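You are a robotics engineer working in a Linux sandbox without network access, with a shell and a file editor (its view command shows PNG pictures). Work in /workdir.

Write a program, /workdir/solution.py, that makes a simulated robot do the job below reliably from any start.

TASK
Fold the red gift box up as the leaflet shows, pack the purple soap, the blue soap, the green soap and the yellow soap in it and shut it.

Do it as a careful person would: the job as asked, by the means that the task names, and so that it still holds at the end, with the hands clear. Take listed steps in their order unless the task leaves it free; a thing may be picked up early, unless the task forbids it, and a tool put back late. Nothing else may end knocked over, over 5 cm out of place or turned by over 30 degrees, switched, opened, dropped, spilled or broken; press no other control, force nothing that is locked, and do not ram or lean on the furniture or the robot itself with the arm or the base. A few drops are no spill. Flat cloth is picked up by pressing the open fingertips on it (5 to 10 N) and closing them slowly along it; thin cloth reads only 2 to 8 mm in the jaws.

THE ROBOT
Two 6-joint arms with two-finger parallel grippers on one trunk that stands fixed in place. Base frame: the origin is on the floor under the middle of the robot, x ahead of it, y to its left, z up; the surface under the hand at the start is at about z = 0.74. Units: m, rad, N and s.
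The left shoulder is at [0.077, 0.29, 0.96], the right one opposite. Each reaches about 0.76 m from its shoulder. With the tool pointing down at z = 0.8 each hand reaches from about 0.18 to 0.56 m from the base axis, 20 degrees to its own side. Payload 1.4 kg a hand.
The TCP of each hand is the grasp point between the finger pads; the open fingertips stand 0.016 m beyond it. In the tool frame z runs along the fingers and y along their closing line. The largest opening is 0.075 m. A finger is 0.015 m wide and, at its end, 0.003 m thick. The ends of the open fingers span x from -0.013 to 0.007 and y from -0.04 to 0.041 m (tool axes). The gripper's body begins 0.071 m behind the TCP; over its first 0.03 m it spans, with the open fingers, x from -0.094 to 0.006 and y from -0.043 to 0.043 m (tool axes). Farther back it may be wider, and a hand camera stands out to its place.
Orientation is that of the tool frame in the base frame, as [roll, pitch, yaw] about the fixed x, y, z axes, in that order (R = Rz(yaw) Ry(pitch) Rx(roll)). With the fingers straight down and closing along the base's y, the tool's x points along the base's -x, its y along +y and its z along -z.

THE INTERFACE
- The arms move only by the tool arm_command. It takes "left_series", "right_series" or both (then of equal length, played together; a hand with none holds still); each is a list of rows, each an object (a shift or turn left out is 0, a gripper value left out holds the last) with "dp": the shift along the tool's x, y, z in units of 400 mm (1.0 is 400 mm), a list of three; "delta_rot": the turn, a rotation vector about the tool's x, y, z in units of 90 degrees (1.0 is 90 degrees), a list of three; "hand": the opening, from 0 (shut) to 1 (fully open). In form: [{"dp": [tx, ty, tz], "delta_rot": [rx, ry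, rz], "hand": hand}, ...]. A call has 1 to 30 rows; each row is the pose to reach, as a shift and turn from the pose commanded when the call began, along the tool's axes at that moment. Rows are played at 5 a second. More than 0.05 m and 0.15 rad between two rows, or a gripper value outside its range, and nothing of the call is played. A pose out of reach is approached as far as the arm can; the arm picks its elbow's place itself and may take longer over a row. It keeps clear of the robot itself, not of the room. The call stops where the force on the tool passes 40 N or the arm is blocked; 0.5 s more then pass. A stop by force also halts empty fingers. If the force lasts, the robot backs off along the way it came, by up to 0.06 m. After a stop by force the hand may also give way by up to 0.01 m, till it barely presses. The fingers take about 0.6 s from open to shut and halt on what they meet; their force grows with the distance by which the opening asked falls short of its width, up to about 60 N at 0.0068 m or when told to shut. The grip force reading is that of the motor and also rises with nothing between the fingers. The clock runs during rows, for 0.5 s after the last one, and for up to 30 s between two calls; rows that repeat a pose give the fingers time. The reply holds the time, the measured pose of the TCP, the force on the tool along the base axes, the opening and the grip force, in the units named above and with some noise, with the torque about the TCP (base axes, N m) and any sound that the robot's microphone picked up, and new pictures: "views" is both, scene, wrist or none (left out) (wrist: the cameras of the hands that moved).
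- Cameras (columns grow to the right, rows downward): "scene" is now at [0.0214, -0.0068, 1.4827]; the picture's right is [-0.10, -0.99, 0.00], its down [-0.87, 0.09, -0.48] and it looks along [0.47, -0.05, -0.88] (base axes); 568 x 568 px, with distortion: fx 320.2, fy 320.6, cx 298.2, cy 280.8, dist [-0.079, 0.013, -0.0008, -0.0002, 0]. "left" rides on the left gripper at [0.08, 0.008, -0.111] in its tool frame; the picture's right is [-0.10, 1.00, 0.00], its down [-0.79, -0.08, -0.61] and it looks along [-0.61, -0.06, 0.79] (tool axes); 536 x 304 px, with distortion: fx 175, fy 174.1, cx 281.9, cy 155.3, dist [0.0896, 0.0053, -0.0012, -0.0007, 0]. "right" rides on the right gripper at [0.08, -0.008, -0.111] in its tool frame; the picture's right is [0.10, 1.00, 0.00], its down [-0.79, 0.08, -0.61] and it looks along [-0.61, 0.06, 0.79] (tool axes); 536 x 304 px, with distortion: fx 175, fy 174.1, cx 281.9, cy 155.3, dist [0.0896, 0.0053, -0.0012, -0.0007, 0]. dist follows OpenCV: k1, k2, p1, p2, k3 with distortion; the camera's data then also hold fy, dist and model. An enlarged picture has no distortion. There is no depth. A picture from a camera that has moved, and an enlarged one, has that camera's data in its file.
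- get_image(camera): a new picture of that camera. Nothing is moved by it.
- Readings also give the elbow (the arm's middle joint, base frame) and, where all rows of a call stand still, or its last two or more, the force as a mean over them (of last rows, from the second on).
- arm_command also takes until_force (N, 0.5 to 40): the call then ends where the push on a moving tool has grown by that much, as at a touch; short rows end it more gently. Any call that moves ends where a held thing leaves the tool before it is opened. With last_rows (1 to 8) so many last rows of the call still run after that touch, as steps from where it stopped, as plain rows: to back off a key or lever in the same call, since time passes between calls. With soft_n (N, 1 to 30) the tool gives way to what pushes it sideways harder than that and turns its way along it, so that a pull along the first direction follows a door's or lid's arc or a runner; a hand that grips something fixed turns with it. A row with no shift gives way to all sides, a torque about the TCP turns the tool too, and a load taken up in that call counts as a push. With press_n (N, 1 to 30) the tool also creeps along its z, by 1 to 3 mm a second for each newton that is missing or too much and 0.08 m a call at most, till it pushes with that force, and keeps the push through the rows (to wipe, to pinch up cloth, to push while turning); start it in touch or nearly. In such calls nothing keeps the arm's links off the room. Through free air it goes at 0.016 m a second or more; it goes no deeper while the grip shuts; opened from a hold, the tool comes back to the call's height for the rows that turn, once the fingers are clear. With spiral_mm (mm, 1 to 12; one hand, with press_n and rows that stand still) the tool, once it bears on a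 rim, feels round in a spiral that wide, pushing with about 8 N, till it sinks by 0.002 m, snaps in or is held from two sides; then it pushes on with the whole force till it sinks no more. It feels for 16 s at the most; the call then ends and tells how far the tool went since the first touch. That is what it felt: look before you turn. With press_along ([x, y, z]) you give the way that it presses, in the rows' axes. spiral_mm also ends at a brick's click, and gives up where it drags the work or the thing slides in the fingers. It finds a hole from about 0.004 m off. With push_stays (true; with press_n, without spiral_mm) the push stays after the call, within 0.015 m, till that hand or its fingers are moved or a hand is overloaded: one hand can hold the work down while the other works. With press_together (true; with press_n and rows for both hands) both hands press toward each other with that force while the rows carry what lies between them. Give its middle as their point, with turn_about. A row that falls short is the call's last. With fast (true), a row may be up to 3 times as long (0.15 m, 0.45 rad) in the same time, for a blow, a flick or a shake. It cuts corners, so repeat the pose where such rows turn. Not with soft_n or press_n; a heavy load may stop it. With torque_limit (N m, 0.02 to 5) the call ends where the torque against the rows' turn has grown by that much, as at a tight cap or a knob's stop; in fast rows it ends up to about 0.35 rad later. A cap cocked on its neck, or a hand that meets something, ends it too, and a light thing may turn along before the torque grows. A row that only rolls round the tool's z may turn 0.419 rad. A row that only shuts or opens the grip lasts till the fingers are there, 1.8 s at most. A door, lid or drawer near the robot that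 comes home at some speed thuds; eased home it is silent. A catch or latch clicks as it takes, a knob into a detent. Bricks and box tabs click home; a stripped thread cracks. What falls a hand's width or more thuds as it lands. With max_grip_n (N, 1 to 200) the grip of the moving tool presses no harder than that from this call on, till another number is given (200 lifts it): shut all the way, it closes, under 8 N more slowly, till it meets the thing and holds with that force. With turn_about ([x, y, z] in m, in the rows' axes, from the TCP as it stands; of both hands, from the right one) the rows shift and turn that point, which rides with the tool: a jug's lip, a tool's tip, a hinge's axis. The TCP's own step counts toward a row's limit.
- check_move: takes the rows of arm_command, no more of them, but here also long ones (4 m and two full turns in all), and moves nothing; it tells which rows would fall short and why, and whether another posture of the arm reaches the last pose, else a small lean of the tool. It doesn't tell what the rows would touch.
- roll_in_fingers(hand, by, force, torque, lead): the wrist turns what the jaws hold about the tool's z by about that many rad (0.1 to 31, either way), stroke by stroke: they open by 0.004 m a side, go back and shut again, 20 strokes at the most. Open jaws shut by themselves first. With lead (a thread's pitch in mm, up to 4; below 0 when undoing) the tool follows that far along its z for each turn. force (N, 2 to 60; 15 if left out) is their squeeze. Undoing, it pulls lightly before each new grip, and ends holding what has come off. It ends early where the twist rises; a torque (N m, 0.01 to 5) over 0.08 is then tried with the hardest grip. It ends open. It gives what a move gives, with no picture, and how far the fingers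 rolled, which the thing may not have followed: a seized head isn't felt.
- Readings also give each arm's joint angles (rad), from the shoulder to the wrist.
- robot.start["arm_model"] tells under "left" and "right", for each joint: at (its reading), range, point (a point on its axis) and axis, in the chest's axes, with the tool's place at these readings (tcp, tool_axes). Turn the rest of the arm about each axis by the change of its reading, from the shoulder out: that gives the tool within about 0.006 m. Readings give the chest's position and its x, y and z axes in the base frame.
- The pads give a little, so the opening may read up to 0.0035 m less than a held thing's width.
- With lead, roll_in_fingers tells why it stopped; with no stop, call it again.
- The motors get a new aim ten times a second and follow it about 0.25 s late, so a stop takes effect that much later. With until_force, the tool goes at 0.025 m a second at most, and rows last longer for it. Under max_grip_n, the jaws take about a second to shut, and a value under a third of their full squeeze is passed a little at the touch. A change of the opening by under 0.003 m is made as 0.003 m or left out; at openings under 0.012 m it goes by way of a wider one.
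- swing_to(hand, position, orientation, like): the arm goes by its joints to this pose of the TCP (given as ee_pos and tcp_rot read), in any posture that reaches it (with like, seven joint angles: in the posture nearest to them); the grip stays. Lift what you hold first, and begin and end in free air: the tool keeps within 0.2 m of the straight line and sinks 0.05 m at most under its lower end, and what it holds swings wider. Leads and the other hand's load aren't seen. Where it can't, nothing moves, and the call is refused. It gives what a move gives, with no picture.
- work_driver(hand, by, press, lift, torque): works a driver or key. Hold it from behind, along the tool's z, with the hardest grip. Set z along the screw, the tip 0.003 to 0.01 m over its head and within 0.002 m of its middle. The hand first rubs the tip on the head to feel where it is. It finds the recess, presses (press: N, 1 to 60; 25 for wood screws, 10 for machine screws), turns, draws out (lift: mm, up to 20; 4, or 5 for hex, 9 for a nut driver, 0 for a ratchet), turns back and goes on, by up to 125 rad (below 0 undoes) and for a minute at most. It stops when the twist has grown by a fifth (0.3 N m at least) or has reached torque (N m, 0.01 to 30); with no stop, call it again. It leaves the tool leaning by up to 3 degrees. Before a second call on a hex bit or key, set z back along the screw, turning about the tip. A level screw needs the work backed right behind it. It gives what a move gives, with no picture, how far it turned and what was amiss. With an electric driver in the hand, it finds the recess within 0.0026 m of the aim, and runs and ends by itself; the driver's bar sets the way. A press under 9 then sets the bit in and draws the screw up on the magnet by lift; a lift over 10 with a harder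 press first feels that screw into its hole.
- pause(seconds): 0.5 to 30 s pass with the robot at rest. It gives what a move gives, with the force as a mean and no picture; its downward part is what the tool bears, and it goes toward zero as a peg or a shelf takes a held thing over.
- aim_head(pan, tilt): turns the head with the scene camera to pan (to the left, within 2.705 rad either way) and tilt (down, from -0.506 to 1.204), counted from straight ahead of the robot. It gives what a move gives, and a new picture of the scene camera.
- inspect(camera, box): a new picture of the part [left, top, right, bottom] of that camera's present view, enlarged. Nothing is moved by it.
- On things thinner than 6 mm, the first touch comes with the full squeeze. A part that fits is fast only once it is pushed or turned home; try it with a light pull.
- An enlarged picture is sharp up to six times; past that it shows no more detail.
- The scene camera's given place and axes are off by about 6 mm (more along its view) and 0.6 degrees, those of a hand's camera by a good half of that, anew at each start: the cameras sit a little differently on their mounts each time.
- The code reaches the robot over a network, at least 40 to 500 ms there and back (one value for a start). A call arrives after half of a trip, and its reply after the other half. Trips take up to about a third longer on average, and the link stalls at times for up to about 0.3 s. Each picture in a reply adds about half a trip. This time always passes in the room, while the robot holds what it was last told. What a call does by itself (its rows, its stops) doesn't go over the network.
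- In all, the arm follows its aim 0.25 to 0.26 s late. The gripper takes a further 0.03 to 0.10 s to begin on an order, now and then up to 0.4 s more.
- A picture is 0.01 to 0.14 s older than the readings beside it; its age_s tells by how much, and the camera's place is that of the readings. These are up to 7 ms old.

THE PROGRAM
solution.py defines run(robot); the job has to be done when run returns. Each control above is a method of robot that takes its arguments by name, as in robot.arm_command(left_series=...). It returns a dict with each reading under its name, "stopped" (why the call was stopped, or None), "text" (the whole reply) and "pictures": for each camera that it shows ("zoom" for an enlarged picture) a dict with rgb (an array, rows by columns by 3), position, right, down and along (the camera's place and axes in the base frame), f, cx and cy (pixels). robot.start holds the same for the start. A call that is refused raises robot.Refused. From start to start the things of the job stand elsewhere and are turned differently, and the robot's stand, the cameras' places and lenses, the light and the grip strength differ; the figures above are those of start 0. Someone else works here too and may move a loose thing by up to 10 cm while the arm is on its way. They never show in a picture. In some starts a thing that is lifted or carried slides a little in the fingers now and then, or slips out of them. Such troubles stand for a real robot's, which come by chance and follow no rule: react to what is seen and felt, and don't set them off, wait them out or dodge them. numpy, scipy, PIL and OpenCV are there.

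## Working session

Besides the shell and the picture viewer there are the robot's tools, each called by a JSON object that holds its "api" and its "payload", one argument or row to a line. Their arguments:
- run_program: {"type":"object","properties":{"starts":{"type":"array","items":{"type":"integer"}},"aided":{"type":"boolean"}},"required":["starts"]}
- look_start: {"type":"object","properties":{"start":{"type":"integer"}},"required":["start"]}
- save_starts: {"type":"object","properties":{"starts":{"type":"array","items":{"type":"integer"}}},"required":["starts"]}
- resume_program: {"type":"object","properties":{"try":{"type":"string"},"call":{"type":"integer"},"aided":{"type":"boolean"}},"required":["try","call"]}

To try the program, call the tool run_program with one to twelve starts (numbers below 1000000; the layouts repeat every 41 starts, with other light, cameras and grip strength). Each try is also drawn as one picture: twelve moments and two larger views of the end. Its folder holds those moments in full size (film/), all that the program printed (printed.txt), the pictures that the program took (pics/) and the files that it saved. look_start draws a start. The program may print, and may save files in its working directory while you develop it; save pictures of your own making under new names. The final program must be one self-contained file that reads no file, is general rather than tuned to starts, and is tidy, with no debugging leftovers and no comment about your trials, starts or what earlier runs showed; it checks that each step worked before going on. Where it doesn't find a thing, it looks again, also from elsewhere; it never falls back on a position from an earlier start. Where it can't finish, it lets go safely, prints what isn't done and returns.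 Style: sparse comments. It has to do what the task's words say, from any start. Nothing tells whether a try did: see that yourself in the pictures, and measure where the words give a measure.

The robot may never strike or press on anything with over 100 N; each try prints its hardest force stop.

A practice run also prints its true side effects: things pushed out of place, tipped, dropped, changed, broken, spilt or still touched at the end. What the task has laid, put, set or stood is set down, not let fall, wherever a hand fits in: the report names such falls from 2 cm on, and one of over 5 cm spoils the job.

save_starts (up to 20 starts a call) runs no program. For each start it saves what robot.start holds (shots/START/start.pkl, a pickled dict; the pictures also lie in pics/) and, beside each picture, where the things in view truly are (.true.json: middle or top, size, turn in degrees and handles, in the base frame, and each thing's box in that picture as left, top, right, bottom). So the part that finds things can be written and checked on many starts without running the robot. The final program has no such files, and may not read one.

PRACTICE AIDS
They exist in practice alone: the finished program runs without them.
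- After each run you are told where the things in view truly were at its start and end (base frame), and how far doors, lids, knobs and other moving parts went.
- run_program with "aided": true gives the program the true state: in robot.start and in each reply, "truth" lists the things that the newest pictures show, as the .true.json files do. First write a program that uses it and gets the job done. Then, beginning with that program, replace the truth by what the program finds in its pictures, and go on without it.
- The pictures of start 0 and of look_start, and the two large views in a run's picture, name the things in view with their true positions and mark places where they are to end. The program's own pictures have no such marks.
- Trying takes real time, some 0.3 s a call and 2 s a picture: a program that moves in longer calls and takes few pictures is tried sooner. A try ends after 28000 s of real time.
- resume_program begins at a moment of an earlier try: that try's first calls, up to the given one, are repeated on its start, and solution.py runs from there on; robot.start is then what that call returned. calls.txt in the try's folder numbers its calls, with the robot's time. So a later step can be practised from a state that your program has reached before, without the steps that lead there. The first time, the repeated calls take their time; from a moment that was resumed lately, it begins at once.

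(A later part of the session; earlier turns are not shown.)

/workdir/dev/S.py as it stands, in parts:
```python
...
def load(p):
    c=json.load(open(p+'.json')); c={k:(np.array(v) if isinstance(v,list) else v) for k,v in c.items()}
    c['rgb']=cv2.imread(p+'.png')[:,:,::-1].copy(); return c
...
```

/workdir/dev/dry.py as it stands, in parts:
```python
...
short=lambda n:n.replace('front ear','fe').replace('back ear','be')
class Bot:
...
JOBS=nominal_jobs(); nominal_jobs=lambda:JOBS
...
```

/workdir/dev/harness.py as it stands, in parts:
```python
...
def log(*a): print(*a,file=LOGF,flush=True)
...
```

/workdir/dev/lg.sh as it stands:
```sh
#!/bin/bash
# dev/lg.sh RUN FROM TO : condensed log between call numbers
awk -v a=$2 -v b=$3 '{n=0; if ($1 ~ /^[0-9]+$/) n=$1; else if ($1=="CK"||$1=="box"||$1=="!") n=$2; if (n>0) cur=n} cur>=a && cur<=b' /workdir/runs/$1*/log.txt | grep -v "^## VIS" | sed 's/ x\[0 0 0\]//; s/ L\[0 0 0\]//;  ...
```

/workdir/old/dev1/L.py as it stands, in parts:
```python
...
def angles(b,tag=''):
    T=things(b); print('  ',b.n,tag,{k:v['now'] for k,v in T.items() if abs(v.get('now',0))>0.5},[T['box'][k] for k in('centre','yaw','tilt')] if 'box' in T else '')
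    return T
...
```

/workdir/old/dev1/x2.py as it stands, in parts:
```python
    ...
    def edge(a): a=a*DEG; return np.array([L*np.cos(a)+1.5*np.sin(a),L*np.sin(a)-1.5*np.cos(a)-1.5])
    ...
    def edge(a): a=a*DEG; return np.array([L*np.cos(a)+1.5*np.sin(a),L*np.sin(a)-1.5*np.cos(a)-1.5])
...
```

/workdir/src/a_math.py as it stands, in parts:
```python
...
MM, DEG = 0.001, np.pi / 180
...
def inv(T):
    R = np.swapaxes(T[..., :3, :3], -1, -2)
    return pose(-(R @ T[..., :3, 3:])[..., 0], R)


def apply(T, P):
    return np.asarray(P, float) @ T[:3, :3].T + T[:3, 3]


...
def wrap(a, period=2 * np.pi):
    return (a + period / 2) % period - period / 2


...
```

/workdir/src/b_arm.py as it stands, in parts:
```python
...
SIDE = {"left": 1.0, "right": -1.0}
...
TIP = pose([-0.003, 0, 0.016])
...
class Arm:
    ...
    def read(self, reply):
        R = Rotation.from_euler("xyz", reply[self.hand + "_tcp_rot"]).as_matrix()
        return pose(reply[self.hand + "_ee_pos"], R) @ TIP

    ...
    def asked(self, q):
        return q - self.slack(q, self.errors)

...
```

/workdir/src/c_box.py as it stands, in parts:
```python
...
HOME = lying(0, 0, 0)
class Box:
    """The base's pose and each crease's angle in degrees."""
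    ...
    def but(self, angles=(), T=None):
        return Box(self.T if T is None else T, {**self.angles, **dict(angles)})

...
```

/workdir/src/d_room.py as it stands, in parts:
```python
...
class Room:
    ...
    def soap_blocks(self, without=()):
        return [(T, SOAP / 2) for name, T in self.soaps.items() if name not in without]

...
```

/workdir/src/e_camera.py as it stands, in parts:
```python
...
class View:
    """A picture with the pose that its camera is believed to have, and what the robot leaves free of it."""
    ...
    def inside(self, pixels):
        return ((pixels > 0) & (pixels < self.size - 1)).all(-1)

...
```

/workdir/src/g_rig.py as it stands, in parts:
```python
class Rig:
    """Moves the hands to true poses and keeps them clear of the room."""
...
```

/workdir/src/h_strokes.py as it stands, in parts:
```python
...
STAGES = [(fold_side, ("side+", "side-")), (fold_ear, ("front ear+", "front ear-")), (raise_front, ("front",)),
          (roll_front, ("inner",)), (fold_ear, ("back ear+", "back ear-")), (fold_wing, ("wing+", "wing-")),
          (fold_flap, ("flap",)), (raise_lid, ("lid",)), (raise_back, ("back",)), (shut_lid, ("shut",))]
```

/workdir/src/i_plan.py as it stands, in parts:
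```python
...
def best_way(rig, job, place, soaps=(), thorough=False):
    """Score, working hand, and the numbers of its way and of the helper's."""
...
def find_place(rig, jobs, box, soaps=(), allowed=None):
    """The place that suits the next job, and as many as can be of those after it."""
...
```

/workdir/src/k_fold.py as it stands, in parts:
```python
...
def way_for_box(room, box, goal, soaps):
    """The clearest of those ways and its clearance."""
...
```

```bash
cd /workdir && for r in 89 94 107 90; do echo "=== $r"; awk '/job front .* from [345][0-9],|job front .* from 8/{p=1} /^CK/{p=0} p' runs/093_start$r/log.txt | grep -v "^     [0-9]* [0-9]* \(press\)\? *  *w0 g[0-9]* e[^|]*$" | grep -v "^##" | sed 's/the commanded pose is now the measured one//; s/ d \[[^]]*\]//; s/side+.*//' | cut -c1-150 | head -$([ $r = 94 ] && echo 34 || echo 17); done
```

```text
=== 89
  job front left z [-0.34  0.   -0.94] x [ 0.9  0.  -0.3] p [ 23. -88.] | pin [17. 35.] [ 0.32 -0.37 -0.87] from 43,11,2
     290 4  43,11,2  w60 g0 e[1 0 1] L[0 0 0] x[0 0 0] F[1 2 1] t1 | e[-1 2 1] F[-2 0 12] t0
     291 11  83,29,72  w57 g0 e[-2 2 0] L[0 0 -4] x[0 0 0] F[0 0 6] t-0 | e[0 3 1] F[-3 2 24] t1
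     292 13  82,32,82  w54 g1 e[-2 2 3] L[0 -1 -5] x[0 0 0] F[3 2 10] t-0 | e[0 3 1] F[-2 1 22] t1
     293 15  82,38,92  w48 g1 e[-1 4 6] L[0 -3 -4] x[0 -1 -4] F[2 3 23] t-0 | e[0 3 0] F[-2 -2 23] t2
     294 17  83,42,100  w43 g2 e[1 5 6] L[0 -3 -3] x[-2 -1 -8] F[5 3 28] t-0 | e[0 3 1] F[-2 -1 19] t2
  ! 295 stopped in row 4 (left hand): the force on the tool passed its limit at 43 N (the readings are from after the stop); 
  box 303 99,271,1 moved [1. 2.] 0.6 err [-1. -0.] -0.1 [0.73, 0.13, 0.03]  front 33/50 rim 84/8 inner 92/59 
  job front left z [-0.64  0.   -0.77] x [ 0.8  0.  -0.6] p [ 23. -89.] | pin [-4. 59.] [ 0.17 -0.31 -0.94] from 33,84,92
     310 4  33,46,92  w60 g0 e[-4 -6 3] L[0 0 0] x[0 0 0] F[0 -2 3] t-2 | e[-2 1 1] F[-1 3 14] t2
     311 4  33,46,92  w60 g0 e[-4 -4 2] L[0 0 0] x[0 0 0] F[-4 -3 0] t-5 | e[-2 1 2] F[-1 2 11] t2
     312 4  33,46,92  w60 g0 e[-4 -2 3] L[0 0 0] x[0 0 0] F[-1 -3 3] t-7 | e[-2 1 2] F[0 2 11] t2
     313 4  33,46,92  w60 g0 e[-4 -1 2] L[0 0 0] x[0 0 0] F[-1 -2 3] t-10 | e[-2 0 2] F[0 3 8] t2
     314 11  83,46,92  w57 g0 e[17 -3 -14] L[0 -3 -3] x[0 0 0] F[-1 -1 -2] t-12 | e[-1 2 1] F[-1 -1 23] t2
     315 13  82,46,92  w54 g0 e[13 -3 -10] L[0 -3 -4] x[3 1 7] F[1 1 -1] t-12 | e[-2 0 2] F[2 0 21] t3
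     316 15  82,46,92  w48 g0 e[10 -5 -8] L[0 -3 -4] x[2 1 8] F[-1 -2 -1] t-12 | e[-2 0 2] F[2 2 21] t3
     317 17  83,46,100  w42 g1 e[8 -9 -5] L[0 -3 -3] x[2 2 7] F[3 -3 4] t-12 | e[-2 1 2] F[0 1 23] t3
=== 94
  job front left z [-0.64  0.   -0.77] x [ 0.8  0.  -0.6] p [ 46. -88.] | pin [24. 59.] [ 0.07 -0.21 -0.97] from 38,18,3
     231 4  38,18,3  w60 g0 e[0 2 0] L[0 0 0] x[0 0 0] F[0 0 1] t-2 | e[-3 3 0] F[-3 -1 6] t-1
     232 11  83,29,72  w57 g0 e[-3 3 3] L[0 0 -4] x[0 0 0] F[1 -1 11] t-3 | e[-4 4 -1] F[0 -1 17] t-1
     233 13  82,32,82  w54 g0 e[-4 4 6] L[0 -1 -5] x[0 0 -1] F[5 1 14] t-3 | e[-4 3 -1] F[-1 -2 20] t-1
     234 15  82,38,92  w48 g1 e[-9 9 7] L[0 -3 -4] x[-3 0 -6] F[4 2 17] t-3 | e[-2 2 -1] F[-3 -1 19] t-1
     235 15  82,38,92  w48 g2 e[-10 8 5] L[0 -3 -4] x[-2 -1 -7] F[2 2 16] t-3 | e[-3 4 -1] F[-1 -2 19] t-1
     236 15  82,38,92  w49 g4 e[-10 7 3] L[0 -3 -4] x[2 -2 -4] F[-2 6 10] t-3 | e[-4 4 -1] F[4 -2 18] t-1
     237 17  83,42,100  w42 g3 e[-8 6 8] L[0 -3 -3] x[7 -4 2] F[-3 6 13] t-3 | e[-2 6 -1] F[5 -5 19] t-1
     238 17  83,42,100  w42 g3 e[-9 5 6] L[0 -3 -3] x[7 -4 -1] F[-5 7 12] t-3 | e[-2 5 0] F[8 -3 16] t-1
     239 17  83,42,100  w42 g3 e[-8 4 4] L[0 -3 -3] x[7 -4 -1] F[-7 8 9] t-3 | e[-2 6 0] F[6 -6 18] t-1
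     241 31 latch 90,90,90 true 90,51,121,90,90 w12 g4 e[-11 3 7] L[0 0 -3] x[0 0 0] F[1 0 9] t-3 | e[-4 2 -1] F[0 0 -1] t-1
  press right [-59. -84.  52.] z [ 0.07 -0.21 -0.97] x [ 0.4   0.9  -0.17]
  ! 242 stopped in row 1 (left hand): the held thing left the tool; 
     true 90,64,110
  press right [-59. -88.  52.] z [ 0.07 -0.21 -0.97] x [ 0.4   0.9  -0.17]
     true 90,67,107
  press right [-59. -80.  52.] z [ 0.07 -0.21 -0.97] x [ 0.4   0.9  -0.17]
     true 90,67,107
  press right [-59. -92.  52.] z [ 0.07 -0.21 -0.97] x [ 0.4   0.9  -0.17]
     true 90,68,107
  press right [-59. -76.  52.] z [ 0.07 -0.21 -0.97] x [ 0.4   0.9  -0.17]
     true 90,64,114
     285 46  90,90,90  w34 g0 e[-12 4 13] L[0 0 0] x[0 0 0] F[0 0 -1] t-3 | e[1 4 -3] F[0 -1 -3] t-3
  box 288 196,-123,-13 moved [-3.  0.] -0.5 err [2. 0.] -0.2 [0.05]  front 52 rim 53 inner 67 
  soap yellow 109,465,179 moved 0 err [-2. -6.  0.] 1 []
  job front left z [-0.64  0.   -0.77] x [ 0.8  0.  -0.6] p [ 46. -89.] | pin [-60.  46.] [ 0.14  0.08 -0.99] from 51,52,66
     299 4  51,46,66  w60 g0 e[-8 10 7] L[0 0 0] x[0 0 0] F[1 -3 0] t-12 | e[0 2 -2] F[-3 1 9] t-3
     300 4  51,46,66  w60 g0 e[-3 2 1] L[0 0 0] x[0 0 0] F[-1 5 -1] t-15 | e[0 2 -2] F[-3 1 10] t-3
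     301 4  51,46,66  w60 g0 e[-1 2 1] L[0 0 0] x[0 0 0] F[-2 3 1] t-15 | e[0 2 -2] F[-2 1 9] t-3
     302 11  83,46,72  w57 g1 e[-7 7 8] L[0 -2 -4] x[0 0 0] F[0 4 6] t-15 | e[-1 2 -2] F[2 1 19] t-3
     303 11  83,46,72  w57 g1 e[-6 8 9] L[0 -2 -4] x[0 0 -3] F[-1 0 10] t-15 | e[0 2 -2] F[-1 0 20] t-3
     304 11  83,46,72  w57 g2 e[-5 10 7] L[0 -2 -4] x[1 -1 -6] F[1 -1 12] t-15 | e[0 2 -2] F[-1 -1 20] t-3
     305 11  83,46,72  w58 g2 e[-6 10 7] L[0 -2 -4] x[1 -2 -8] F[0 1 15] t-15 | e[0 2 -2] F[-1 0 20] t-3
     306 13  82,46,82  w55 g3 e[-6 13 9] L[0 -3 -4] x[1 -3 -7] F[0 5 15] t-15 | e[0 2 -2] F[1 -1 21] t-3
=== 107
  job front left z [-0.34  0.   -0.94] x [ 0.9  0.  -0.3] p [ 46. -88.] | pin [-28.  65.] [ 0.44  0.02 -0.9 ] from 43,14,2
     276 4  43,14,2  w60 g0 e[2 -2 0] L[0 0 0] x[0 0 0] F[2 0 2] t-1 | e[-5 -3 0] F[0 0 10] t1
     277 11  83,29,72  w57 g0 e[-3 3 1] L[0 0 -4] x[0 0 0] F[2 0 8] t-1 | e[-6 -2 0] F[-1 -3 21] t1
     278 13  82,32,82  w54 g1 e[-3 3 1] L[0 -1 -5] x[0 -1 0] F[-2 3 7] t-1 | e[-5 -3 0] F[0 -1 21] t1
     279 15  82,38,92  w48 g1 e[-3 1 5] L[0 -3 -4] x[1 -1 0] F[1 2 16] t-1 | e[-5 -3 0] F[0 -3 21] t1
     280 17  83,42,100  w43 g2 e[-5 9 0] L[0 -3 -3] x[0 -1 -5] F[-1 4 11] t-1 | e[-5 -3 0] F[-1 -2 21] t1
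  ! 281 stopped in row 13 (left hand): the held thing left the tool; 
     283 31 latch 90,90,90 true 90,55,121,90,90 w11 g5 e[-5 2 2] L[0 0 -3] x[0 0 0] F[-1 0 6] t-1 | e[-2 -1 -2] F[-1 0 -2] t1
  press right [-61. -84.  52.] z [ 0.44  0.02 -0.9 ] x [-0.4   0.9  -0.18]
     true 90,66,109
  press right [-61. -88.  52.] z [ 0.44  0.02 -0.9 ] x [-0.4   0.9  -0.18]
     true 90,65,111
  press right [-61. -80.  52.] z [ 0.44  0.02 -0.9 ] x [-0.4   0.9  -0.18]
     true 90,66,111
  press right [-61. -92.  52.] z [ 0.44  0.02 -0.9 ] x [-0.4   0.9  -0.18]
     true 90,65,111
  press right [-61. -76.  52.] z [ 0.44  0.02 -0.9 ] x [-0.4   0.9  -0.18]
=== 90
  job front left z [-0.5   0.   -0.87] x [ 0.9  0.  -0.5] p [ 46. -88.] | pin [-62.  50.] [ 0.14 -0.06 -0.99] from 39,16,2
     298 4  39,16,2  w60 g0 e[-1 0 0] L[0 0 0] x[0 0 0] F[2 -1 1] t-2 | e[-1 -2 2] F[2 -2 12] t2
     299 11  83,29,72  w57 g0 e[-2 2 1] L[0 0 -4] x[0 0 0] F[-1 1 7] t-2 | e[1 -1 1] F[0 -2 26] t3
     300 13  82,32,82  w54 g1 e[-2 1 3] L[0 -1 -5] x[0 0 0] F[3 1 12] t-2 | e[-1 -2 1] F[2 -2 25] t4
     301 15  82,38,92  w48 g1 e[-2 3 7] L[0 -3 -4] x[-1 -1 -3] F[8 0 24] t-2 | e[-1 -2 1] F[1 -3 21] t4
     302 17  83,42,100  w43 g2 e[-2 5 6] L[0 -3 -3] x[-3 0 -7] F[9 2 26] t-2 | e[1 -1 1] F[-2 -2 20] t4
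  ! 303 stopped in row 4 (left hand): the force on the tool passed its limit at 41 N (the readings are from after the stop); 
  box 308 119,158,12 moved [1. 3.] 1.0 err [-2. -1.] 0.5 [0.02]  front 47 rim 36 inner 34 
  job front left z [-0.64  0.   -0.77] x [ 0.8  0.  -0.6] p [ 46. -88.] | pin [-22.  53.] [ 0.12 -0.07 -0.99] from 47,36,34
     313 4  47,36,34  w60 g0 e[0 1 0] L[0 0 0] x[0 0 0] F[-1 -1 0] t0 | e[0 -1 3] F[-1 0 12] t-2
     314 11  83,36,72  w57 g1 e[3 1 0] L[0 -1 -4] x[0 0 0] F[0 1 6] t0 | e[0 0 3] F[0 -1 26] t-1
     315 13  82,36,82  w55 g2 e[3 5 -1] L[0 -2 -5] x[-2 0 -3] F[1 3 6] t0 | e[1 1 2] F[-2 -3 25] t-0
     316 15  82,38,92  w49 g3 e[1 2 -3] L[0 -3 -4] x[-4 -1 -4] F[3 4 6] t0 | e[1 0 2] F[-3 -4 24] t0
     317 17  83,42,100  w42 g3 e[1 1 2] L[0 -3 -3] x[-1 -2 0] F[3 6 6] t0 | e[-1 1 2] F[-2 -3 22] t1
  ! 318 stopped in row 14 (left hand): the held thing left the tool; 
     320 31 latch 90,90,90 true 90,53,122,90,90 w11 g6 e[-4 0 3] L[0 0 -3] x[0 0 0] F[2 0 7] t0 | e[0 1 0] F[0 0 0] t1
  press right [-81. -84.  51.] z [ 0.12 -0.07 -0.99] x [-0.07  0.99 -0.08]
```

```bash
cd /workdir && cat > dev/sides.py <<'EOF'
import re,sys,glob
for f in sorted(glob.glob('runs/%s*/log.txt'%sys.argv[1])):
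    out=[]; last=''
    for l in open(f):
        if l.startswith('  job'): last=l.split()[1][0]+(l.split()[2][-1] if l.split()[2].startswith('ear') else l.split()[1][-1])
        if l.startswith('  tow_box'): last='T'
        if l.startswith('  box') and last:
            g=lambda n:(re.search(n+r' (-?\d+)(?:/(-?\d+))?',l) or [0,'0',None])
            v=lambda n:g(n)[2] or g(n)[1]+'?'
            out.append('%s %s,%s'%(last,v(r'side\+'),v('side-'))+(' [%s %s %s]'%(v('front'),v('rim'),v('inner')) if last=='ft' else ''))
            if last=='ft' and sum(o.startswith('ft') for o in out)>1: break
            last=''
    print(f.split('/')[1][4:],' | '.join(out))
EOF
python dev/sides.py 093; python dev/sides.py 088
```

```text
start107 s+ 84,0? | s- 84,90? | f+ 75,91? | f- 78?,83? | ft 77,83 [1? 8? 1?] | ft 75,82 [43? 14? 2?]
start111 s+ 88,0? | s- 87?,86 | f+ 88,85 | f+ 84,85 | f+ 82,85
start116 s- 0?,85 | s+ 87?,85? | f+ 83,85 | f- 83,81 | ft 81?,82 [42? 15? 2?] | ft 90,90 [90? 92 89?]
start83 s+ 86,0? | s- 86?,86 | f+ 82?,86 | f- 82?,82 | ft 81?,81? [38? 15? 2?] | ft 89,89 [91? 53? 67?]
start84 s- 0?,85 | s+ 85?,85 | f+ 81?,85 | f- 80?,81? | ft 81,81? [41 1 18] | ft 89,89 [88? 85? 93?]
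start87 s- 0?,86 | s+ 94,86 | f+ 91?,86 | f- 91?,80 | ft 87,80 [40? 18? 3?] | ft 89,89 [90? 84? 92?]
start89 s+ 88?,0? | s- 88?,85? | f+ 83?,85? | f- 84?,82 | ft 82,81? [42 1 18] | ft 84,84? [50 8 59]
start90 s+ 25?,0? | s+ 88,0? | s- 88,84 | f+ 80,84 | f- 79,80 | ft 79?,80? [39? 16? 15] | ft 84,84 [47? 36? 34?]
start91 s+ 86,0? | s- 86,87 | f+ 78,87 | f- 77,80 | ft 77,80 [40? 18? 3?] | ft 90?,89 [90? 78? 87?]
start94 s- 0?,84 | s+ 0?,83 | s+ 86,83 | f+ 80,83 | f- 80?,81 | ft 78,81 [38? 18? 15] | ft 86,84 [52? 53? 67?]
start41 s+ 86,0? | s- 86,88 | f+ 86,88 | f+ 80,88 | f- 80,82 | f- 80,82 | f- 80,82 | ft 78,82 [42? 19? 18] | ft 81,81? [43? 34? 49]
start44 s+ 0,0? | s+ 85,0? | s- 84,88 | f+ 79,88 | f- 79?,82 | ft 79,80? [36 1 22] | ft 80,80 [40? 30? 15?]
start48 s+ 85,0? | s- 84,83 | f+ 78,83 | f- 78,82? | f- 78,83? | f- 78,83? | f- 78,83? | f- 78,82? | f- 78,83? | f- 78,80? | f- 78,83? | f- 78,83?
start53 s- 0?,85? | s+ 87?,84? | f+ 76?,84?
start57 s+ 87,0? | s- 88?,86 | f+ 82,86 | f+ 76?,86 | f+ 65?,86 | f+ 75,86 | f- 78?,82 | ft 78,81 [40? 18? 3?] | ft 78,83 [40? 37? 35?]
start66 s+ 85,0? | s- 85?,84 | f+ 82,84? | f+ 82?,84 | f- 82?,82? | ft 82,81? [41 1 16] | ft 89,89 [91? 84? 93?]
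start70 s+ 83,0? | s- 81,83 | f- 81,78 | f+ 84?,76? | f+ 77?,76? | ft 75?,75? [38? 19? 3?] | ft 80?,78? [48? 30? 16?]
start75 s- 0?,86 | s+ 89,86 | f+ 90?,85 | f+ 83,85 | f- 82?,81 | ft 78?,81? [43? 16? 16] | ft 88?,90? [91? 86? 94?]
```

```bash
cd /workdir && cat dev/dry.py dev/S.py; wc dev/fake.py dev/stub.py dev/top.py; cat src/j_eyes.py
```

```text
# kinematic dry run of the whole program: python dev/dry.py STARTS...
exec(open('/workdir/dev/fake.py').read())
import time,traceback
short=lambda n:n.replace('front ear','fe').replace('back ear','be')
class Bot:
    class Refused(Exception): pass
    def __init__(s,n): s.start=start(n); s.r={k:v for k,v in s.start.items() if k!='pictures'}; s.rows=0; s.calls=0
    def arm_command(s,**k):
        r=dict(s.r,stopped=None,text="click" if k.get("max_grip_n")==200 else "",heard=""); s.calls+=1
        for h in SIDE:
            S=k.get(h+'_series')
            if not S: continue
            assert 1<=len(S)<=30
            T0=pose(r[h+'_ee_pos'],Rotation.from_euler('xyz',r[h+'_tcp_rot']).as_matrix()); last=T0
            for row in S:
                T=T0@pose(np.array(row['dp'])*0.4,turn(np.array(row['delta_rot'])*np.pi/2)); d=gap(last,T); last=T
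                assert np.linalg.norm(d[:3])<=0.05 and np.linalg.norm(d[3:])<=0.15,d
                if leeway(joints(h,T@TIP))<-4: OUT.append('REACH!')
            r[h+'_ee_pos']=T[:3,3]; r[h+'_tcp_rot']=Rotation.from_matrix(T[:3,:3]).as_euler('xyz'); w=S[-1]['hand']*JAWS; r[h+'_opening']=0.044 if abs(w-SHUT_ON_SOAP)<1e-6 and CARRY else w
        s.rows+=len(k.get('left_series') or k['right_series']); s.r=r; return r
CARRY=False; OUT=[]
def survey(rig):
    f=fake(N); rig.room=f.room; rig.box=f.box; rig.scene=view_of(rig,"scene",rig.robot.start["pictures"]["scene"]); rig.stand_aside()
def calibrate(rig,hand): pass
HUES=range(4)
def see_box(rig,names=()): rig.stand_aside()
def see_soaps(rig): pass
def box_still_there(rig): return True
def soap_offset(rig,name,hand): return np.eye(4)
def edge_xy(rig,p): return '%.0f,%.0f'%tuple((apply(inv(rig.room.edge),p)[:2]-[0,apply(inv(rig.room.edge),LAY[N%41]['T'][:3,3])[1]])*1e3)
def wrap_(name,f):
    old=globals()[name]
    def g(*a,**k):
        global CARRY
        OUT.append(f(*a,**k)); CARRY=name=='carry'; return old(*a,**k)
    globals()[name]=g
import os; V=os.environ.get('V')
wrap_('perform',lambda rig,job,h,a,b:(short(list(job.after)[0])+h[0].upper()) if V else 'shut' if 'flap' in job.after and 'lid' in job.after else job.moving[0][0])
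wrap_('tow_box',lambda rig,g:'tow[%s]'%edge_xy(rig,g[:3,3]) if V else 'T'); wrap_('drag_blank',lambda rig,g:'drag[%s]'%edge_xy(rig,g[:3,3]))
wrap_('carry',lambda rig,n,h,f,w,l,g:'%s%d%s%s'%('PK' if in_tray(rig.box,g) else 'p',n,h[0].upper(),'' if in_tray(rig.box,g) or not V else '(%s)'%edge_xy(rig,g[:3,3])))
wrap_('press',lambda rig,h,T,f,s=0,mu=0:'hook%s%.0f/%.0f'%(h[0].upper(),np.linalg.norm(s)*1e3,lean_of(T)) if mu else '')
Stroke.miss=lambda k,h=None:np.zeros(3); Stroke.bear=lambda k,h:0; Rig.where=lambda s,h:s.aim(h)
JOBS=nominal_jobs(); nominal_jobs=lambda:JOBS
_mk={}
for _n in list(MAKERS): MAKERS[_n]=lambda box,name,rng:JOBS[name]
if __name__=='__main__':
  for N in map(int,sys.argv[1:]):
    OUT.clear(); t=time.time(); b=Bot(N); rig=Rig(b)
    try: do_the_job(rig); OUT.append('OK')
    except Failed as e: OUT.append('FAILED '+str(e))
    print(N,' '.join(filter(None,OUT)),'| %d %.0fs'%(b.calls,time.time()-t),flush=True)
    pickle.dump((rig.room,rig.box.T,rig.box.angles),open(f'/tmp/dry{N}.pkl','wb'))
import glob,json,pickle,os,sys
for _f in sorted(glob.glob('/workdir/src/[a-w]_*.py')): exec(compile(open(_f).read(),_f,'exec'))
np.set_printoptions(precision=3,suppress=True,linewidth=200)
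def load(p):
    c=json.load(open(p+'.json')); c={k:(np.array(v) if isinstance(v,list) else v) for k,v in c.items()}
    c['rgb']=cv2.imread(p+'.png')[:,:,::-1].copy(); return c
def start(s): return pickle.load(open(f'/workdir/shots/{s}/start.pkl','rb'))
def truth(s): return json.load(open(f'/workdir/shots/{s}/pics/000_scene.true.json'))['things']
  24   88 1824 dev/fake.py
  28  120 2396 dev/stub.py
  14   55 1271 dev/top.py
  66  263 5491 total
def view_of(rig, camera, picture=None):
    picture = picture or rig.call("get_image", camera=camera)["pictures"][camera]
    T = rig.arm[camera].camera(rig.arm[camera].read(rig.reply)) if camera in SIDE else camera_pose(picture) @ rig.skew
    return View(picture, T, rig.white[camera], rig.balls()).cover(*rig.room.leaflet)


def close_view(rig, P):
    """An enlarged picture of these points from the head's camera."""
    pixels = rig.scene.project(P)
    low, high = pixels.min(0), pixels.max(0)
    half = np.clip((high - low).max() / 2 + 18, 48, rig.scene.size.min() / 2)
    middle = np.clip((low + high) / 2, half, rig.scene.size - half)
    reply = rig.call("inspect", camera="scene", box=np.r_[middle - half, middle + half].astype(int).tolist())
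    return view_of(rig, "scene", reply["pictures"]["zoom"])


def survey(rig):
    """Finds the blank, the table and the leaflet, and sets the head's camera right by the blank."""
    for hand in SIDE:
        for way in (rig.posture(hand)[0], -1.4):
            rig.travel(hand, rig.arm[hand].at([way, -0.45, 1.8, 1.42, np.pi / 2, 0]))
    pan, tilt = rig.robot.start["head pan, tilt"]
    for swing in (0, 0.45, -0.45, 0.9, -0.9):
        if swing:
            rig.call("aim_head", pan=pan + swing, tilt=tilt)
        rig.scene = view_of(rig, "scene")
        match = red_in(rig.scene)
        box = fit_box(match, search_box(rig.scene, Box(HOME), np.arange(72) * 5 * DEG), {}, (8, 4, 2, 1))
        if match.misfit(match.drawings(box)) < 0.3:
            break
    else:
        raise Failed("the red gift box is not to be seen")
    view = close_view(rig, box.corners())
    rig.skew = inv(view.T) @ fit_camera(view, box, 0.008, 0.01, (4, 2, 1, 1))[0]
    rig.box, rig.scene.T, room = box, rig.scene.T @ rig.skew, rig.room
    foot = find_leaflet(rig.scene, box, room, find_table(rig.scene, box, room))
    room.leaflet = [leaflet_block(foot, 0.02)]
    room.fixtures = [leaflet_block(foot, 0.2), (room.edge @ pose([room.deep + 0.1, 0, 0]), np.array([0.1, 2, 2]))]


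def see_box(rig, earlier=()):
    """Looks where the box is now, and how the panels stand whose earlier angles are given."""
    for attempt in range(3):
        rig.stand_aside()
        before = rig.box
        framed = np.r_[before.corners(), before.but(earlier).corners()]
        view = close_view(rig, framed)
        rig.last_look = framed, view.red + 1 - view.free
        box, misfit = find_box(view.cover(*rig.room.soap_blocks()), before, earlier)
        rig.note(box if misfit <= 0.45 else search_box(view_of(rig, "scene"), before, np.arange(72) * 5 * DEG))
        if misfit <= 0.45 and np.abs(gap(before.T, rig.box.T)[:2]).max() < 0.025:
            return
    if misfit > 0.45:
        raise Failed("the box is not to be seen as it should stand")


def box_still_there(rig):
    """Whether no red shows where the last look at the box found none."""
    framed, red = rig.last_look
    new = (close_view(rig, framed).red > 0.8) & (cv2.dilate(np.float32(red), np.ones((5, 5))) < 0.3)
    return cv2.morphologyEx(np.uint8(new), cv2.MORPH_OPEN, np.ones((3, 3))).sum() < 150


def views_of_soaps(rig, missing):
    """Views that may show the missing soaps: where they were last, the whole table, and then from the hands."""
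    room = rig.room
    if room.soaps:
        yield close_view(rig, np.concatenate([block_points(T, SOAP) for T in room.soaps.values()]))
    unseen = PLAN[::8, ::8].reshape(-1, 3)
    unseen = unseen[(room.depth(unseen) > 0) & (distances(unseen, room.fixtures) > 0.02)]
    for hand in (None, "left", "right", "left", "right"):
        if hand:
            spots = np.array([room.soaps[name][:3, 3] for name in missing if name in room.soaps] or unseen)
            poses, share = looks_at(rig, hand, spots, [0.35, 0, TABLE + 0.17], [0.25, 0.5, 0.06])
            if not len(poses) or not rig.travel(hand, poses[np.argmax(share + rig.rng.uniform(0, 0.2, len(share)))], JAWS):
                continue
            yield view_of(rig, hand)
            rig.stand_aside(hand)
        view = view_of(rig, "scene")
        spots = [T[:3, 3] for T, _ in (find_soap(view, name, rig.box, room) for name in missing) if T is not None]
        if spots:
            yield close_view(rig, np.concatenate([block_points(pose(p), SOAP) for p in spots]))


def see_soaps(rig):
    missing, best = set(HUES), {}
    for count, view in enumerate(views_of_soaps(rig, missing)):
        for name in sorted(missing):
            T, misfit = find_soap(view, name, rig.box, rig.room)
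            if misfit < best.get(name, np.inf):
                rig.room.soaps[name], best[name] = T, misfit
            if best.get(name, np.inf) < 0.12 + 0.3 * count:
                missing.remove(name)
        if not missing:
            break
    if missing - set(best):
        raise Failed(f"the {min(missing - set(best))} soap is not to be seen")


def look(rig, earlier=()):
    see_box(rig, earlier)
    if not rig.inside() or rig.box.angles["back"] + rig.box.angles["lid"] < 85:
        see_soaps(rig)


def soap_offset(rig, name, hand):
    """The small move that takes the soap from where it was seen to where the hand's camera has it; or None."""
    T, view = rig.room.soaps[name], view_of(rig, hand)
    if view.at(view.toward(T[:3, 3], rig.box).free, block_points(T, SOAP / 2, 4)[None]).mean() < 0.4:
        return np.eye(4)
    seen, misfit = find_soap(view, name, rig.box, rig.room, T[:3, 3])
    if seen is None or np.linalg.norm(gap(T, seen)[:2]) > 0.022:
        return None
    # The picture doesn't tell how far off the hand is along the line of sight.
    d, sight = gap(T, seen), unit(T[:3, 3] - view.T[:3, 3])
    shift = d[:3] - (d[:3] @ sight) * sight
    return shifted(slid(T, [0, 0, wrap(d[5], np.pi)]), shift) @ inv(T) if misfit < 0.12 else np.eye(4)


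def looks_at(rig, hand, P, middle, spread):
    """Free poses of a hand over the table, and the share of these points that its camera takes in from each."""
    arm, view = rig.arm[hand], view_of(rig, hand)
    poses = pose(middle + rig.rng.uniform(-1, 1, (2500, 3)) * spread, leaning(rig.rng, 2500, 50))
    poses = poses[rig.merit(hand, poses, JAWS) > 20]
    pixels = np.array([view.project(P, T @ arm.mount) for T in poses]).reshape(len(poses), len(P), 2)
    return poses, (view.inside(pixels) & ~((pixels[..., 1] > 130) & (np.abs(pixels[..., 0] - 280) < 140))).mean(1)


def viewpoints(rig, hand, count):
    """Postures as unlike each other as can be from which the hand's camera sees much of the blank."""
    poses, share = looks_at(rig, hand, rim_of(rig.box), rig.box.point(0, 0, 120), [0.16, 0.2, 0.05])
    poses = poses[share > min(0.45, 0.7 * share.max())]
    Q = rig.arm[hand].solve(poses)
    chosen = [np.argmin(np.abs(Q - rig.posture(hand)).max(1))]
    while len(chosen) < count:
        chosen.append(np.argmax(np.linalg.norm((Q[:, None] - Q[chosen]) * [2, 2, 1, 1, 1, 0.6], axis=-1).min(1)))
    tour = chosen[:1]
    while len(tour) < len(set(chosen)):
        tour.append(min(set(chosen) - set(tour), key=lambda k: np.abs(Q[k] - Q[tour[-1]]).max()))
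    return poses[tour]


def calibrate(rig, hand):
    """Learns an arm's errors from how its camera sees the blank."""
    arm = rig.arm[hand]
    for attempt in range(3):
        arm.views, arm.errors = [], 0 * arm.errors
        for T in viewpoints(rig, hand, 10):
            rig.travel(hand, T, JAWS)
            view = view_of(rig, hand).cover(*rig.room.soap_blocks())
            seen, doubt = fit_camera(view, rig.box, 0.015, 0.06, (16, 16, 8, 8, 4, 2))
            if doubt < 0.002:
                arm.learn(arm.read(rig.reply), seen)
        rig.stand_aside(hand)
        if not box_still_there(rig):
            look(rig)
        elif len(arm.views) > 4:
            return
    raise Failed(f"the {hand} hand's camera does not show the blank well")
```

```bash
cd /workdir && cat dev/fake.py | head -30; cat > dev/ck.py <<'EOF'
# rig in the state of a checkpoint, on the dry robot
_n=__name__; __name__='x'; exec(open('/workdir/dev/dry.py').read()); __name__=_n
REAL={name: make for make, names in STAGES for name in names}
def from_ck(run,call=None):
    fs=glob.glob(f'/workdir/runs/{run}/ck*.pkl'); f=max(fs,key=lambda f:int(f.split('ck')[-1][:-4])) if call is None else f'/workdir/runs/{run}/ck{call}.pkl'
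    global N; N=int(run.split('start')[1])%41
    d=pickle.load(open(f,'rb')); b=Bot(N); s=Rig(b)
    for h in SIDE: s.arm[h].__dict__.update(d['arm'][h])
    s.room.__dict__.update(d.pop('room')); s.box=Box(*d.pop('box')); d.pop('arm'); s.scene=View.__new__(View); s.scene.__dict__.update(d.pop('scene')); s.__dict__.update(d)
    for h in SIDE:
        T=s.asked[h]@inv(TIP); b.r[h+'_ee_pos']=T[:3,3]; b.r[h+'_tcp_rot']=Rotation.from_matrix(T[:3,:3]).as_euler('xyz')
    s.reply=b.r; return s
def exy(s,T): return '%.0f,%.0f,%.0f'%(*(apply(inv(s.room.edge),T[:3,3])[:2]*1e3),wrap(np.arctan2(T[1,0],T[0,0])-np.arctan2(s.room.edge[1,0],s.room.edge[0,0])-np.pi)/DEG)
EOF
cat > dev/t60.py <<'EOF'
exec(open('/workdir/dev/ck.py').read())
for run,name in (('093_start116','back'),('093_start87','back'),('093_start111','front ear-'),('093_start91','wing+')):
    s=from_ck(run); job=REAL[name](s.box.but(T=HOME),name,np.random.default_rng(0)); soaps=s.room.soap_blocks(s.inside())
    print(run,name,exy(s,s.box.T),'ways',len(job.work.liking),len(job.helper.liking),'nominal',len(JOBS[name].work.liking),{short(k):round(v) for k,v in s.box.angles.items() if k in job.after})
    print('  soaps',[exy(s,T) for T in s.room.soaps.values()])
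    for j,t in ((job,'actual'),(JOBS[name],'nominal')):
        P=find_place(s,[j],s.box); print('  ',t,'here',round(best_way(s,j,s.box.place,soaps,True)[0],1),'blind',round(best_way(s,j,s.box.place,(),True)[0],1),'place',P is not None and (exy(s,P),round(best_way(s,j,P,(),True)[0],1),round(best_way(s,j,P,soaps,True)[0],1),round(way_for_box(s.room,s.box,P,soaps)[1]*1e3)))
EOF
export OMP_NUM_THREADS=1 OPENBLAS_NUM_THREADS=1; python dev/t60.py; grep -h "^plan" runs/093_start{116,87,111,91}/log.txt | sed "s/[']//g; s/), (/ | /g"
```

```text
exec(open('/workdir/dev/lay.py').read().split("if __name__")[0])
class FakeRobot:
    def __init__(s,n): s.start=start(n)
def fixtures(edge,y):
    return [(edge@pose([0.343,y,0],turn([0,34*DEG,0]))@pose([0.1,0,0.165]),np.array([0.1,0.21,0.165])),(edge@pose([0.63,0,0]),np.array([0.1,2,2]))]
def fake(n):
    L=LAY[n%41]; r=Rig(FakeRobot(n)); r.room.edge=L['edge']; r.room.fixtures=fixtures(L['edge'],apply(inv(L['edge']),L['leaflet'][:3,3])[1]); r.box=Box(L['T'])
    r.room.deep=0.53; r.room.ends=(L['ends'][1]-1.22,L['ends'][1]-0.005); r.room.soaps=dict(enumerate(L['soaps'])); return r
def all_jobs(rng):
    B=Box(HOME); J=[]
    for make,names in STAGES:
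        for n in names: j=make(B,n,rng); B=B.but(j.after); J.append((n,j))
    return J
def explain(r,j,place,b):
    sc,h,a,c=b
    if h is None: print('none'); return
    S={}
    for tag,hand,path,w in(('W',h,j.work,a),('H',OTHER[h],j.helper,c)):
        T=place@path.poses[w]; q=r.arm[hand].solve(T); qa=q+give(hand,q,loads_at(place,path.loads[w])); P,Q=spheres(hand,q,path.openings),spheres(hand,qa,path.openings); S[tag]=P,Q
        k=len(T)//3; z=path.poses[w,k,:3,2]
        print('  ',tag,hand[0],'lik %.1f spare %.0f lee %.0f/%.0f fix %.0f self %.0f/%.0f'%(path.liking[w],path.spare[w],leeway(q).min(),leeway(qa).min(),r.room.off_fixtures(P).min()*1e3,off_itself(P).min()*1e3,off_itself(Q).min()*1e3),'z',z.round(2),'x',path.poses[w,k,:3,0].round(1),'p',(path.poses[w,k,:2,3]*1e3).round(),'q',qa[np.argmin(leeway(qa))].round(2))
    print('   score %.1f fit %.0f arms %.0f/%.0f'%(sc,box_fits(r.room,j.corners,place),*[apart(S['W'][i],RADII,S['H'][i],RADII).min()*1e3-8 for i in(0,1)]))
def at(r,d,al,y):
    E=r.room.edge; c=apply(inv(E),r.box.T[:3,3]); p=apply(E,[d,c[1]+al,0]); return Box(lying(p[0],p[1],np.arctan2(E[1,0],E[0,0])+np.pi+y*DEG)).place
093_start116 back 87,448,11 ways 0 139 nominal 80 {'back': 16, 'lid': 7}
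  soaps ['85,53,-22', '49,672,23', '49,592,17', '185,-45,-26']
   actual here -9 blind -9 place False
   nominal here 9.6 blind 9.6 place ('95,448,11', np.float64(12.5), np.float64(12.5), 15)
093_start87 back 274,307,-44 ways 60 226 nominal 80 {'back': 2, 'lid': 30}
  soaps ['91,537,44', '45,72,-46', '169,289,41', '123,-5,-26']
   actual here -9 blind -9 place ('195,307,0', np.float64(8.8), np.float64(8.1), -5)
   nominal here -9 blind -9 place ('195,307,0', np.float64(10.7), np.float64(10.7), -5)
093_start111 front ear- 131,-96,-44 ways 74 450 nominal 96 {'fe-': -35}
  soaps ['63,1,-134', '245,297,-89', '326,296,-1', '369,217,-8']
   actual here -9 blind -9 place ('120,174,45', np.float64(11.9), np.float64(11.9), -7)
   nominal here -9 blind -9 place ('120,174,45', np.float64(11.7), np.float64(11.7), -7)
093_start91 wing+ 263,255,-46 ways 135 450 nominal 135 {'wing+': 0}
  soaps ['145,36,-23', '224,-44,-29', '279,415,-10', '240,530,22']
   actual here -9 blind 2.9 place ('270,300,-34', np.float64(10.8), np.float64(10.8), -5)
   nominal here 6.5 blind 6.5 place ('270,300,-45', np.float64(10.4), np.float64(10.4), -10)
plan [(side-, 152,180,2 | side+, 145,180,11 | fe+, 145,180,11 | fe-, 95,90,22 | front, 95,90,22 | inner, 95,90,22 | be-, 95,90,22 | be+, 95,450,11 | wing+, 95,450,11 | wing-, 95,450,11 | flap, 95,450,11 | lid, 95,450,11 | back, 95,450,11 | shut, 95,450,11)]
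plan [(side-, 126,122,-1 | side+, 120,167,-22 | fe+, 120,167,-22 | fe-, 95,122,11 | front, 95,122,11 | inner, 95,122,11 | be-, 95,122,11 | be+, 220,392,-22 | wing+, 220,392,-22 | wing-, 220,392,-22 | flap, 145,392,11 | lid, 145,392,11 | back, 145,392,11 | shut, 145,392,11)]
plan [(side+, 195,-130,-1 | side-, 145,140,45 | fe+, 145,140,45 | fe-, 145,140,45 | front, 120,5,11 | inner, 120,5,11 | be+, 120,5,11 | be-, 120,5,11 | wing+, 245,50,-34 | wing-, 245,50,-34 | flap, 245,50,-34 | lid, 245,50,-34 | back, 245,50,-34 | shut, 245,50,-34)]
plan [(side+, 165,72,-1 | side-, 120,117,-11 | fe+, 120,117,-11 | fe-, 120,117,-11 | front, 170,162,11 | inner, 170,162,11 | be-, 170,162,11 | be+, 95,432,11 | wing+, 95,432,11 | wing-, 95,432,11 | flap, 95,432,11 | lid, 95,432,11 | back, 95,432,11 | shut, 95,432,11)]
```

```bash
cd /workdir && grep -E "^  ! (462|53[0-9]|54[0-2]) " runs/093_start94/log.txt | cut -c1-230 | head -5; bash dev/lg.sh 093_start94 519 536 150 | grep -v "w0 g" | head -14; echo ...; bash dev/lg.sh 093_start94 684 742 170 | sed 's/be+ .*//' | grep -v "^##\|^soap"; echo ...;  bash dev/lg.sh 093_start94 803 830 170 | head -12
```

```text
  ! 462 stopped in row 3 (left hand): the force on the tool passed its limit at 40 N (the readings are from after the stop); the commanded pose is now the measured one
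  ! 534 the right forearm leant on something, up to 24 N | stopped in row 30 (right hand): the arm was blocked; the commanded pose is now the measured one
  ! 535 the right forearm leant on something, up to 5 N
  ! 538 the right forearm leant on something, up to 4 N
  ! 540 the right forearm leant on something, up to 4 N
true 90,65,110
press left [ 80. -88. 51.] z [-0.3 -0.06 -0.95] x [ 0.24 -0.97 -0.01]
! 529 heard: click, click
true 89,83,96
533 46 90,90,90 w34 g0 e[0 1 -3] F[0 0 -1] t-3 | e[2 2 -5] F[0 0 -1]
! 534 the right forearm leant on something, up to 24 N | stopped in row 30 (right hand): the arm was blocked; the commanded pose is now the measured o
! 535 the right forearm leant on something, up to 5 N
box 536 146,-129,-46 moved [-2. -3.] -0.9 err [1. 1.] -0.4 [0.03] be+ -14 side- 90 fe- 90 be- -32/-32
soap yellow 109,465,-2 moved 0 err [-2. -6. 0.] 1 []
...
box 687 95,-25,12 moved [ 1. -2.] 0.2 err [ 0. -0.] 0.5 [0.03] front 88/90 rim 84/82 inner 93 flap 66/68 side+ 88 fe+ 92 
CK 688 before lid
job lid right z [ 0. -0.53 -0.85] x [1. 0. 0.] p [ 0. 269.] | pin [ -7. -18.] [ 0.09 0.04 -1. ] from 0,66
692 4 0,66 w72 g0 e[0 6 3] F[-1 -1 0] t4 | e[1 -3 0] F[0 0 8] t4
693 4 0,66 w72 g0 e[0 1 -1] F[0 1 0] t2 | e[1 -3 0] F[0 0 10] t4
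! 694 stopped in row 15 (right hand): the force on the tool passed its limit at 42 N 
box 699 92,-16,11 moved [ 1. -9.] -0.8 err [1. 0.] -0.3 [0.02] front 89 rim 84 inner 93 lid 22/23 flap 69/69 side+ 88/89 fe+ 92 
CK 700 before back
job back right z [ 0. -0.83 -0.56] x [1. 0. 0.] p [ 0. 166.] | pin [ 3. -7.] [ 0.01 0.3 -0.95] from 0,22
704 9 0,104 w0 g43 e[0 -2 -1] L[0 -2 -1] F[1 7 3] | e[0 -3 0] F[1 -3 12]
705 12 0,74 w0 g42 e[2 -3 2] F[1 0 2] | e[0 -3 0] F[-1 0 9]
706 14 table 0,74 w0 g42 e[-1 3 -1] L[0 0 -4] F[0 6 9] t-2 | e[0 -3 0] F[-1 0 8]
! 707 stopped in row 4 (right hand): the force on the tool passed its limit at 40 N 
box 712 88,-8,12 moved [ 2. -9.] 1.1 err [0. 1.] -0.2 [0.02] front 90/90 rim 84/82 inner 93 lid 38/39 flap 70/68 side+ 88 fe+ 93 
CK 713 before back
job back right z [ 0. -0.83 -0.56] x [1. 0. 0.] p [ 0. 166.] | pin [ -5. -17.] [ 0.33 0.53 -0.78] from 1,38
717 9 1,103 w0 g0 e[1 3 -3] L[0 -2 -1] F[0 5 3] t-3 | e[-1 -2 2] F[0 -1 12]
718 12 1,73 w0 g0 e[0 2 0] F[1 0 1] t-3 | e[-1 -2 2] F[0 -3 12]
719 14 table 1,73 w0 g0 e[-1 6 0] L[0 0 -4] F[0 9 12] t-3 | e[-1 -2 2] F[-1 -2 11]
box 726 100,74,40 moved [-61. -56.] 27.5 err [ 1. -0.] 0.3 [0.03, 0.03] front 90/90 rim 84/82 inner 93/97 back 12 lid 44/41 flap 67/68 side+ 89 fe+ 93/90 
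CK 727 before back
job back right z [-0.5 -0.72 -0.48] x [ 0.9 -0.4 -0.3] p [ 40. 159.] | pin [-48. -23.] [ 0.51 0.08 -0.85] from 12,44
731 9 12,92 w0 g0 e[1 -1 3] L[0 -2 -1] F[0 2 2] | e[-4 2 2] F[0 -1 12] t-2
732 12 12,62 w0 g0 e[-1 1 2] F[2 -1 3] | e[-4 2 2] F[0 0 12]
733 14 table 12,62 w0 g0 e[0 5 1] L[0 0 -4] F[2 8 8] t-2 | e[-4 2 2] F[0 0 12]
735 25 deepest 60,44 true 58,42 d [-2. -2.] w0 g0 e[4 1 -4] L[0 -4 1] F[0 5 -3] t-2 | e[-4 1 2] F[-1 1 23]
736 34 27,47 w0 g0 e[2 -1 -1] F[0 1 -1] t-2 | e[-1 -2 -2] F[-1 0 -3]
box 739 100,77,39 moved [-3. -2.] -1.1 err [1. 0.] 0.1 [0.03] front 90/90 rim 84/82 inner 93/97 back 22 lid 45/43 flap 67/68 side+ 89 fe+ 93/90 
box 741 100,77,39 moved [-0. 0.] 0.0 err [1. 0.] 0.1 [0.03] front 90/90 rim 84/82 inner 93/97 back 21 lid 45/43 flap 67/68 side+ 88 fe+ 93/90 
CK 741 carry
carry purple left 71,326,-144 -> 94,22,-141 leans 7 7 tip 0
offset [1. 5.] 0
off [0. 1. 0.] 0
...
box 806 101,-24,12 moved [-6. -2.] 0.3 err [1. 1.] 0.1 [0.03] front 90 rim 84/82 inner 93 back 19/22 lid 46/43 flap 68/68 side+ 89/89 fe+ 93 be+ 97/96 wing+ 92/93 side- 9
CK 806 before back
job back right z [ 0. -0.66 -0.75] x [1. 0. 0.] p [ 0. 40.] | pin [ 0. -92.] [ 0.03 0.8 -0.6 ] from 19,46,68
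810 2 19,46,68 w0 g0 e[-4 3 -1] F[-3 2 -3] | e[0 0 -1] F[0 -1 1] t-3
811 2 19,46,68 w0 g0 e[0 1 0] F[-3 1 -3] | e[0 0 -1] F[1 -1 1] t-3
813 18 deepest 90,69,68 true 88,72,68,90,93,92,?,? d [ 2. -5.] w0 g0 e[4 -2 0] L[0 -1 -1] F[2 1 1] | e[-1 -3 -6] F[2 -3 -2] t-3
! 814 stopped in row 17 (right hand): the force on the tool passed its limit at 40 N 
## FAILED the box is not to be seen as it should stand
Traceback (most recent call last):
File "solution.py", line 2676, in run
try: MAIN(s); brief('DONE')
~~~~^^^
```

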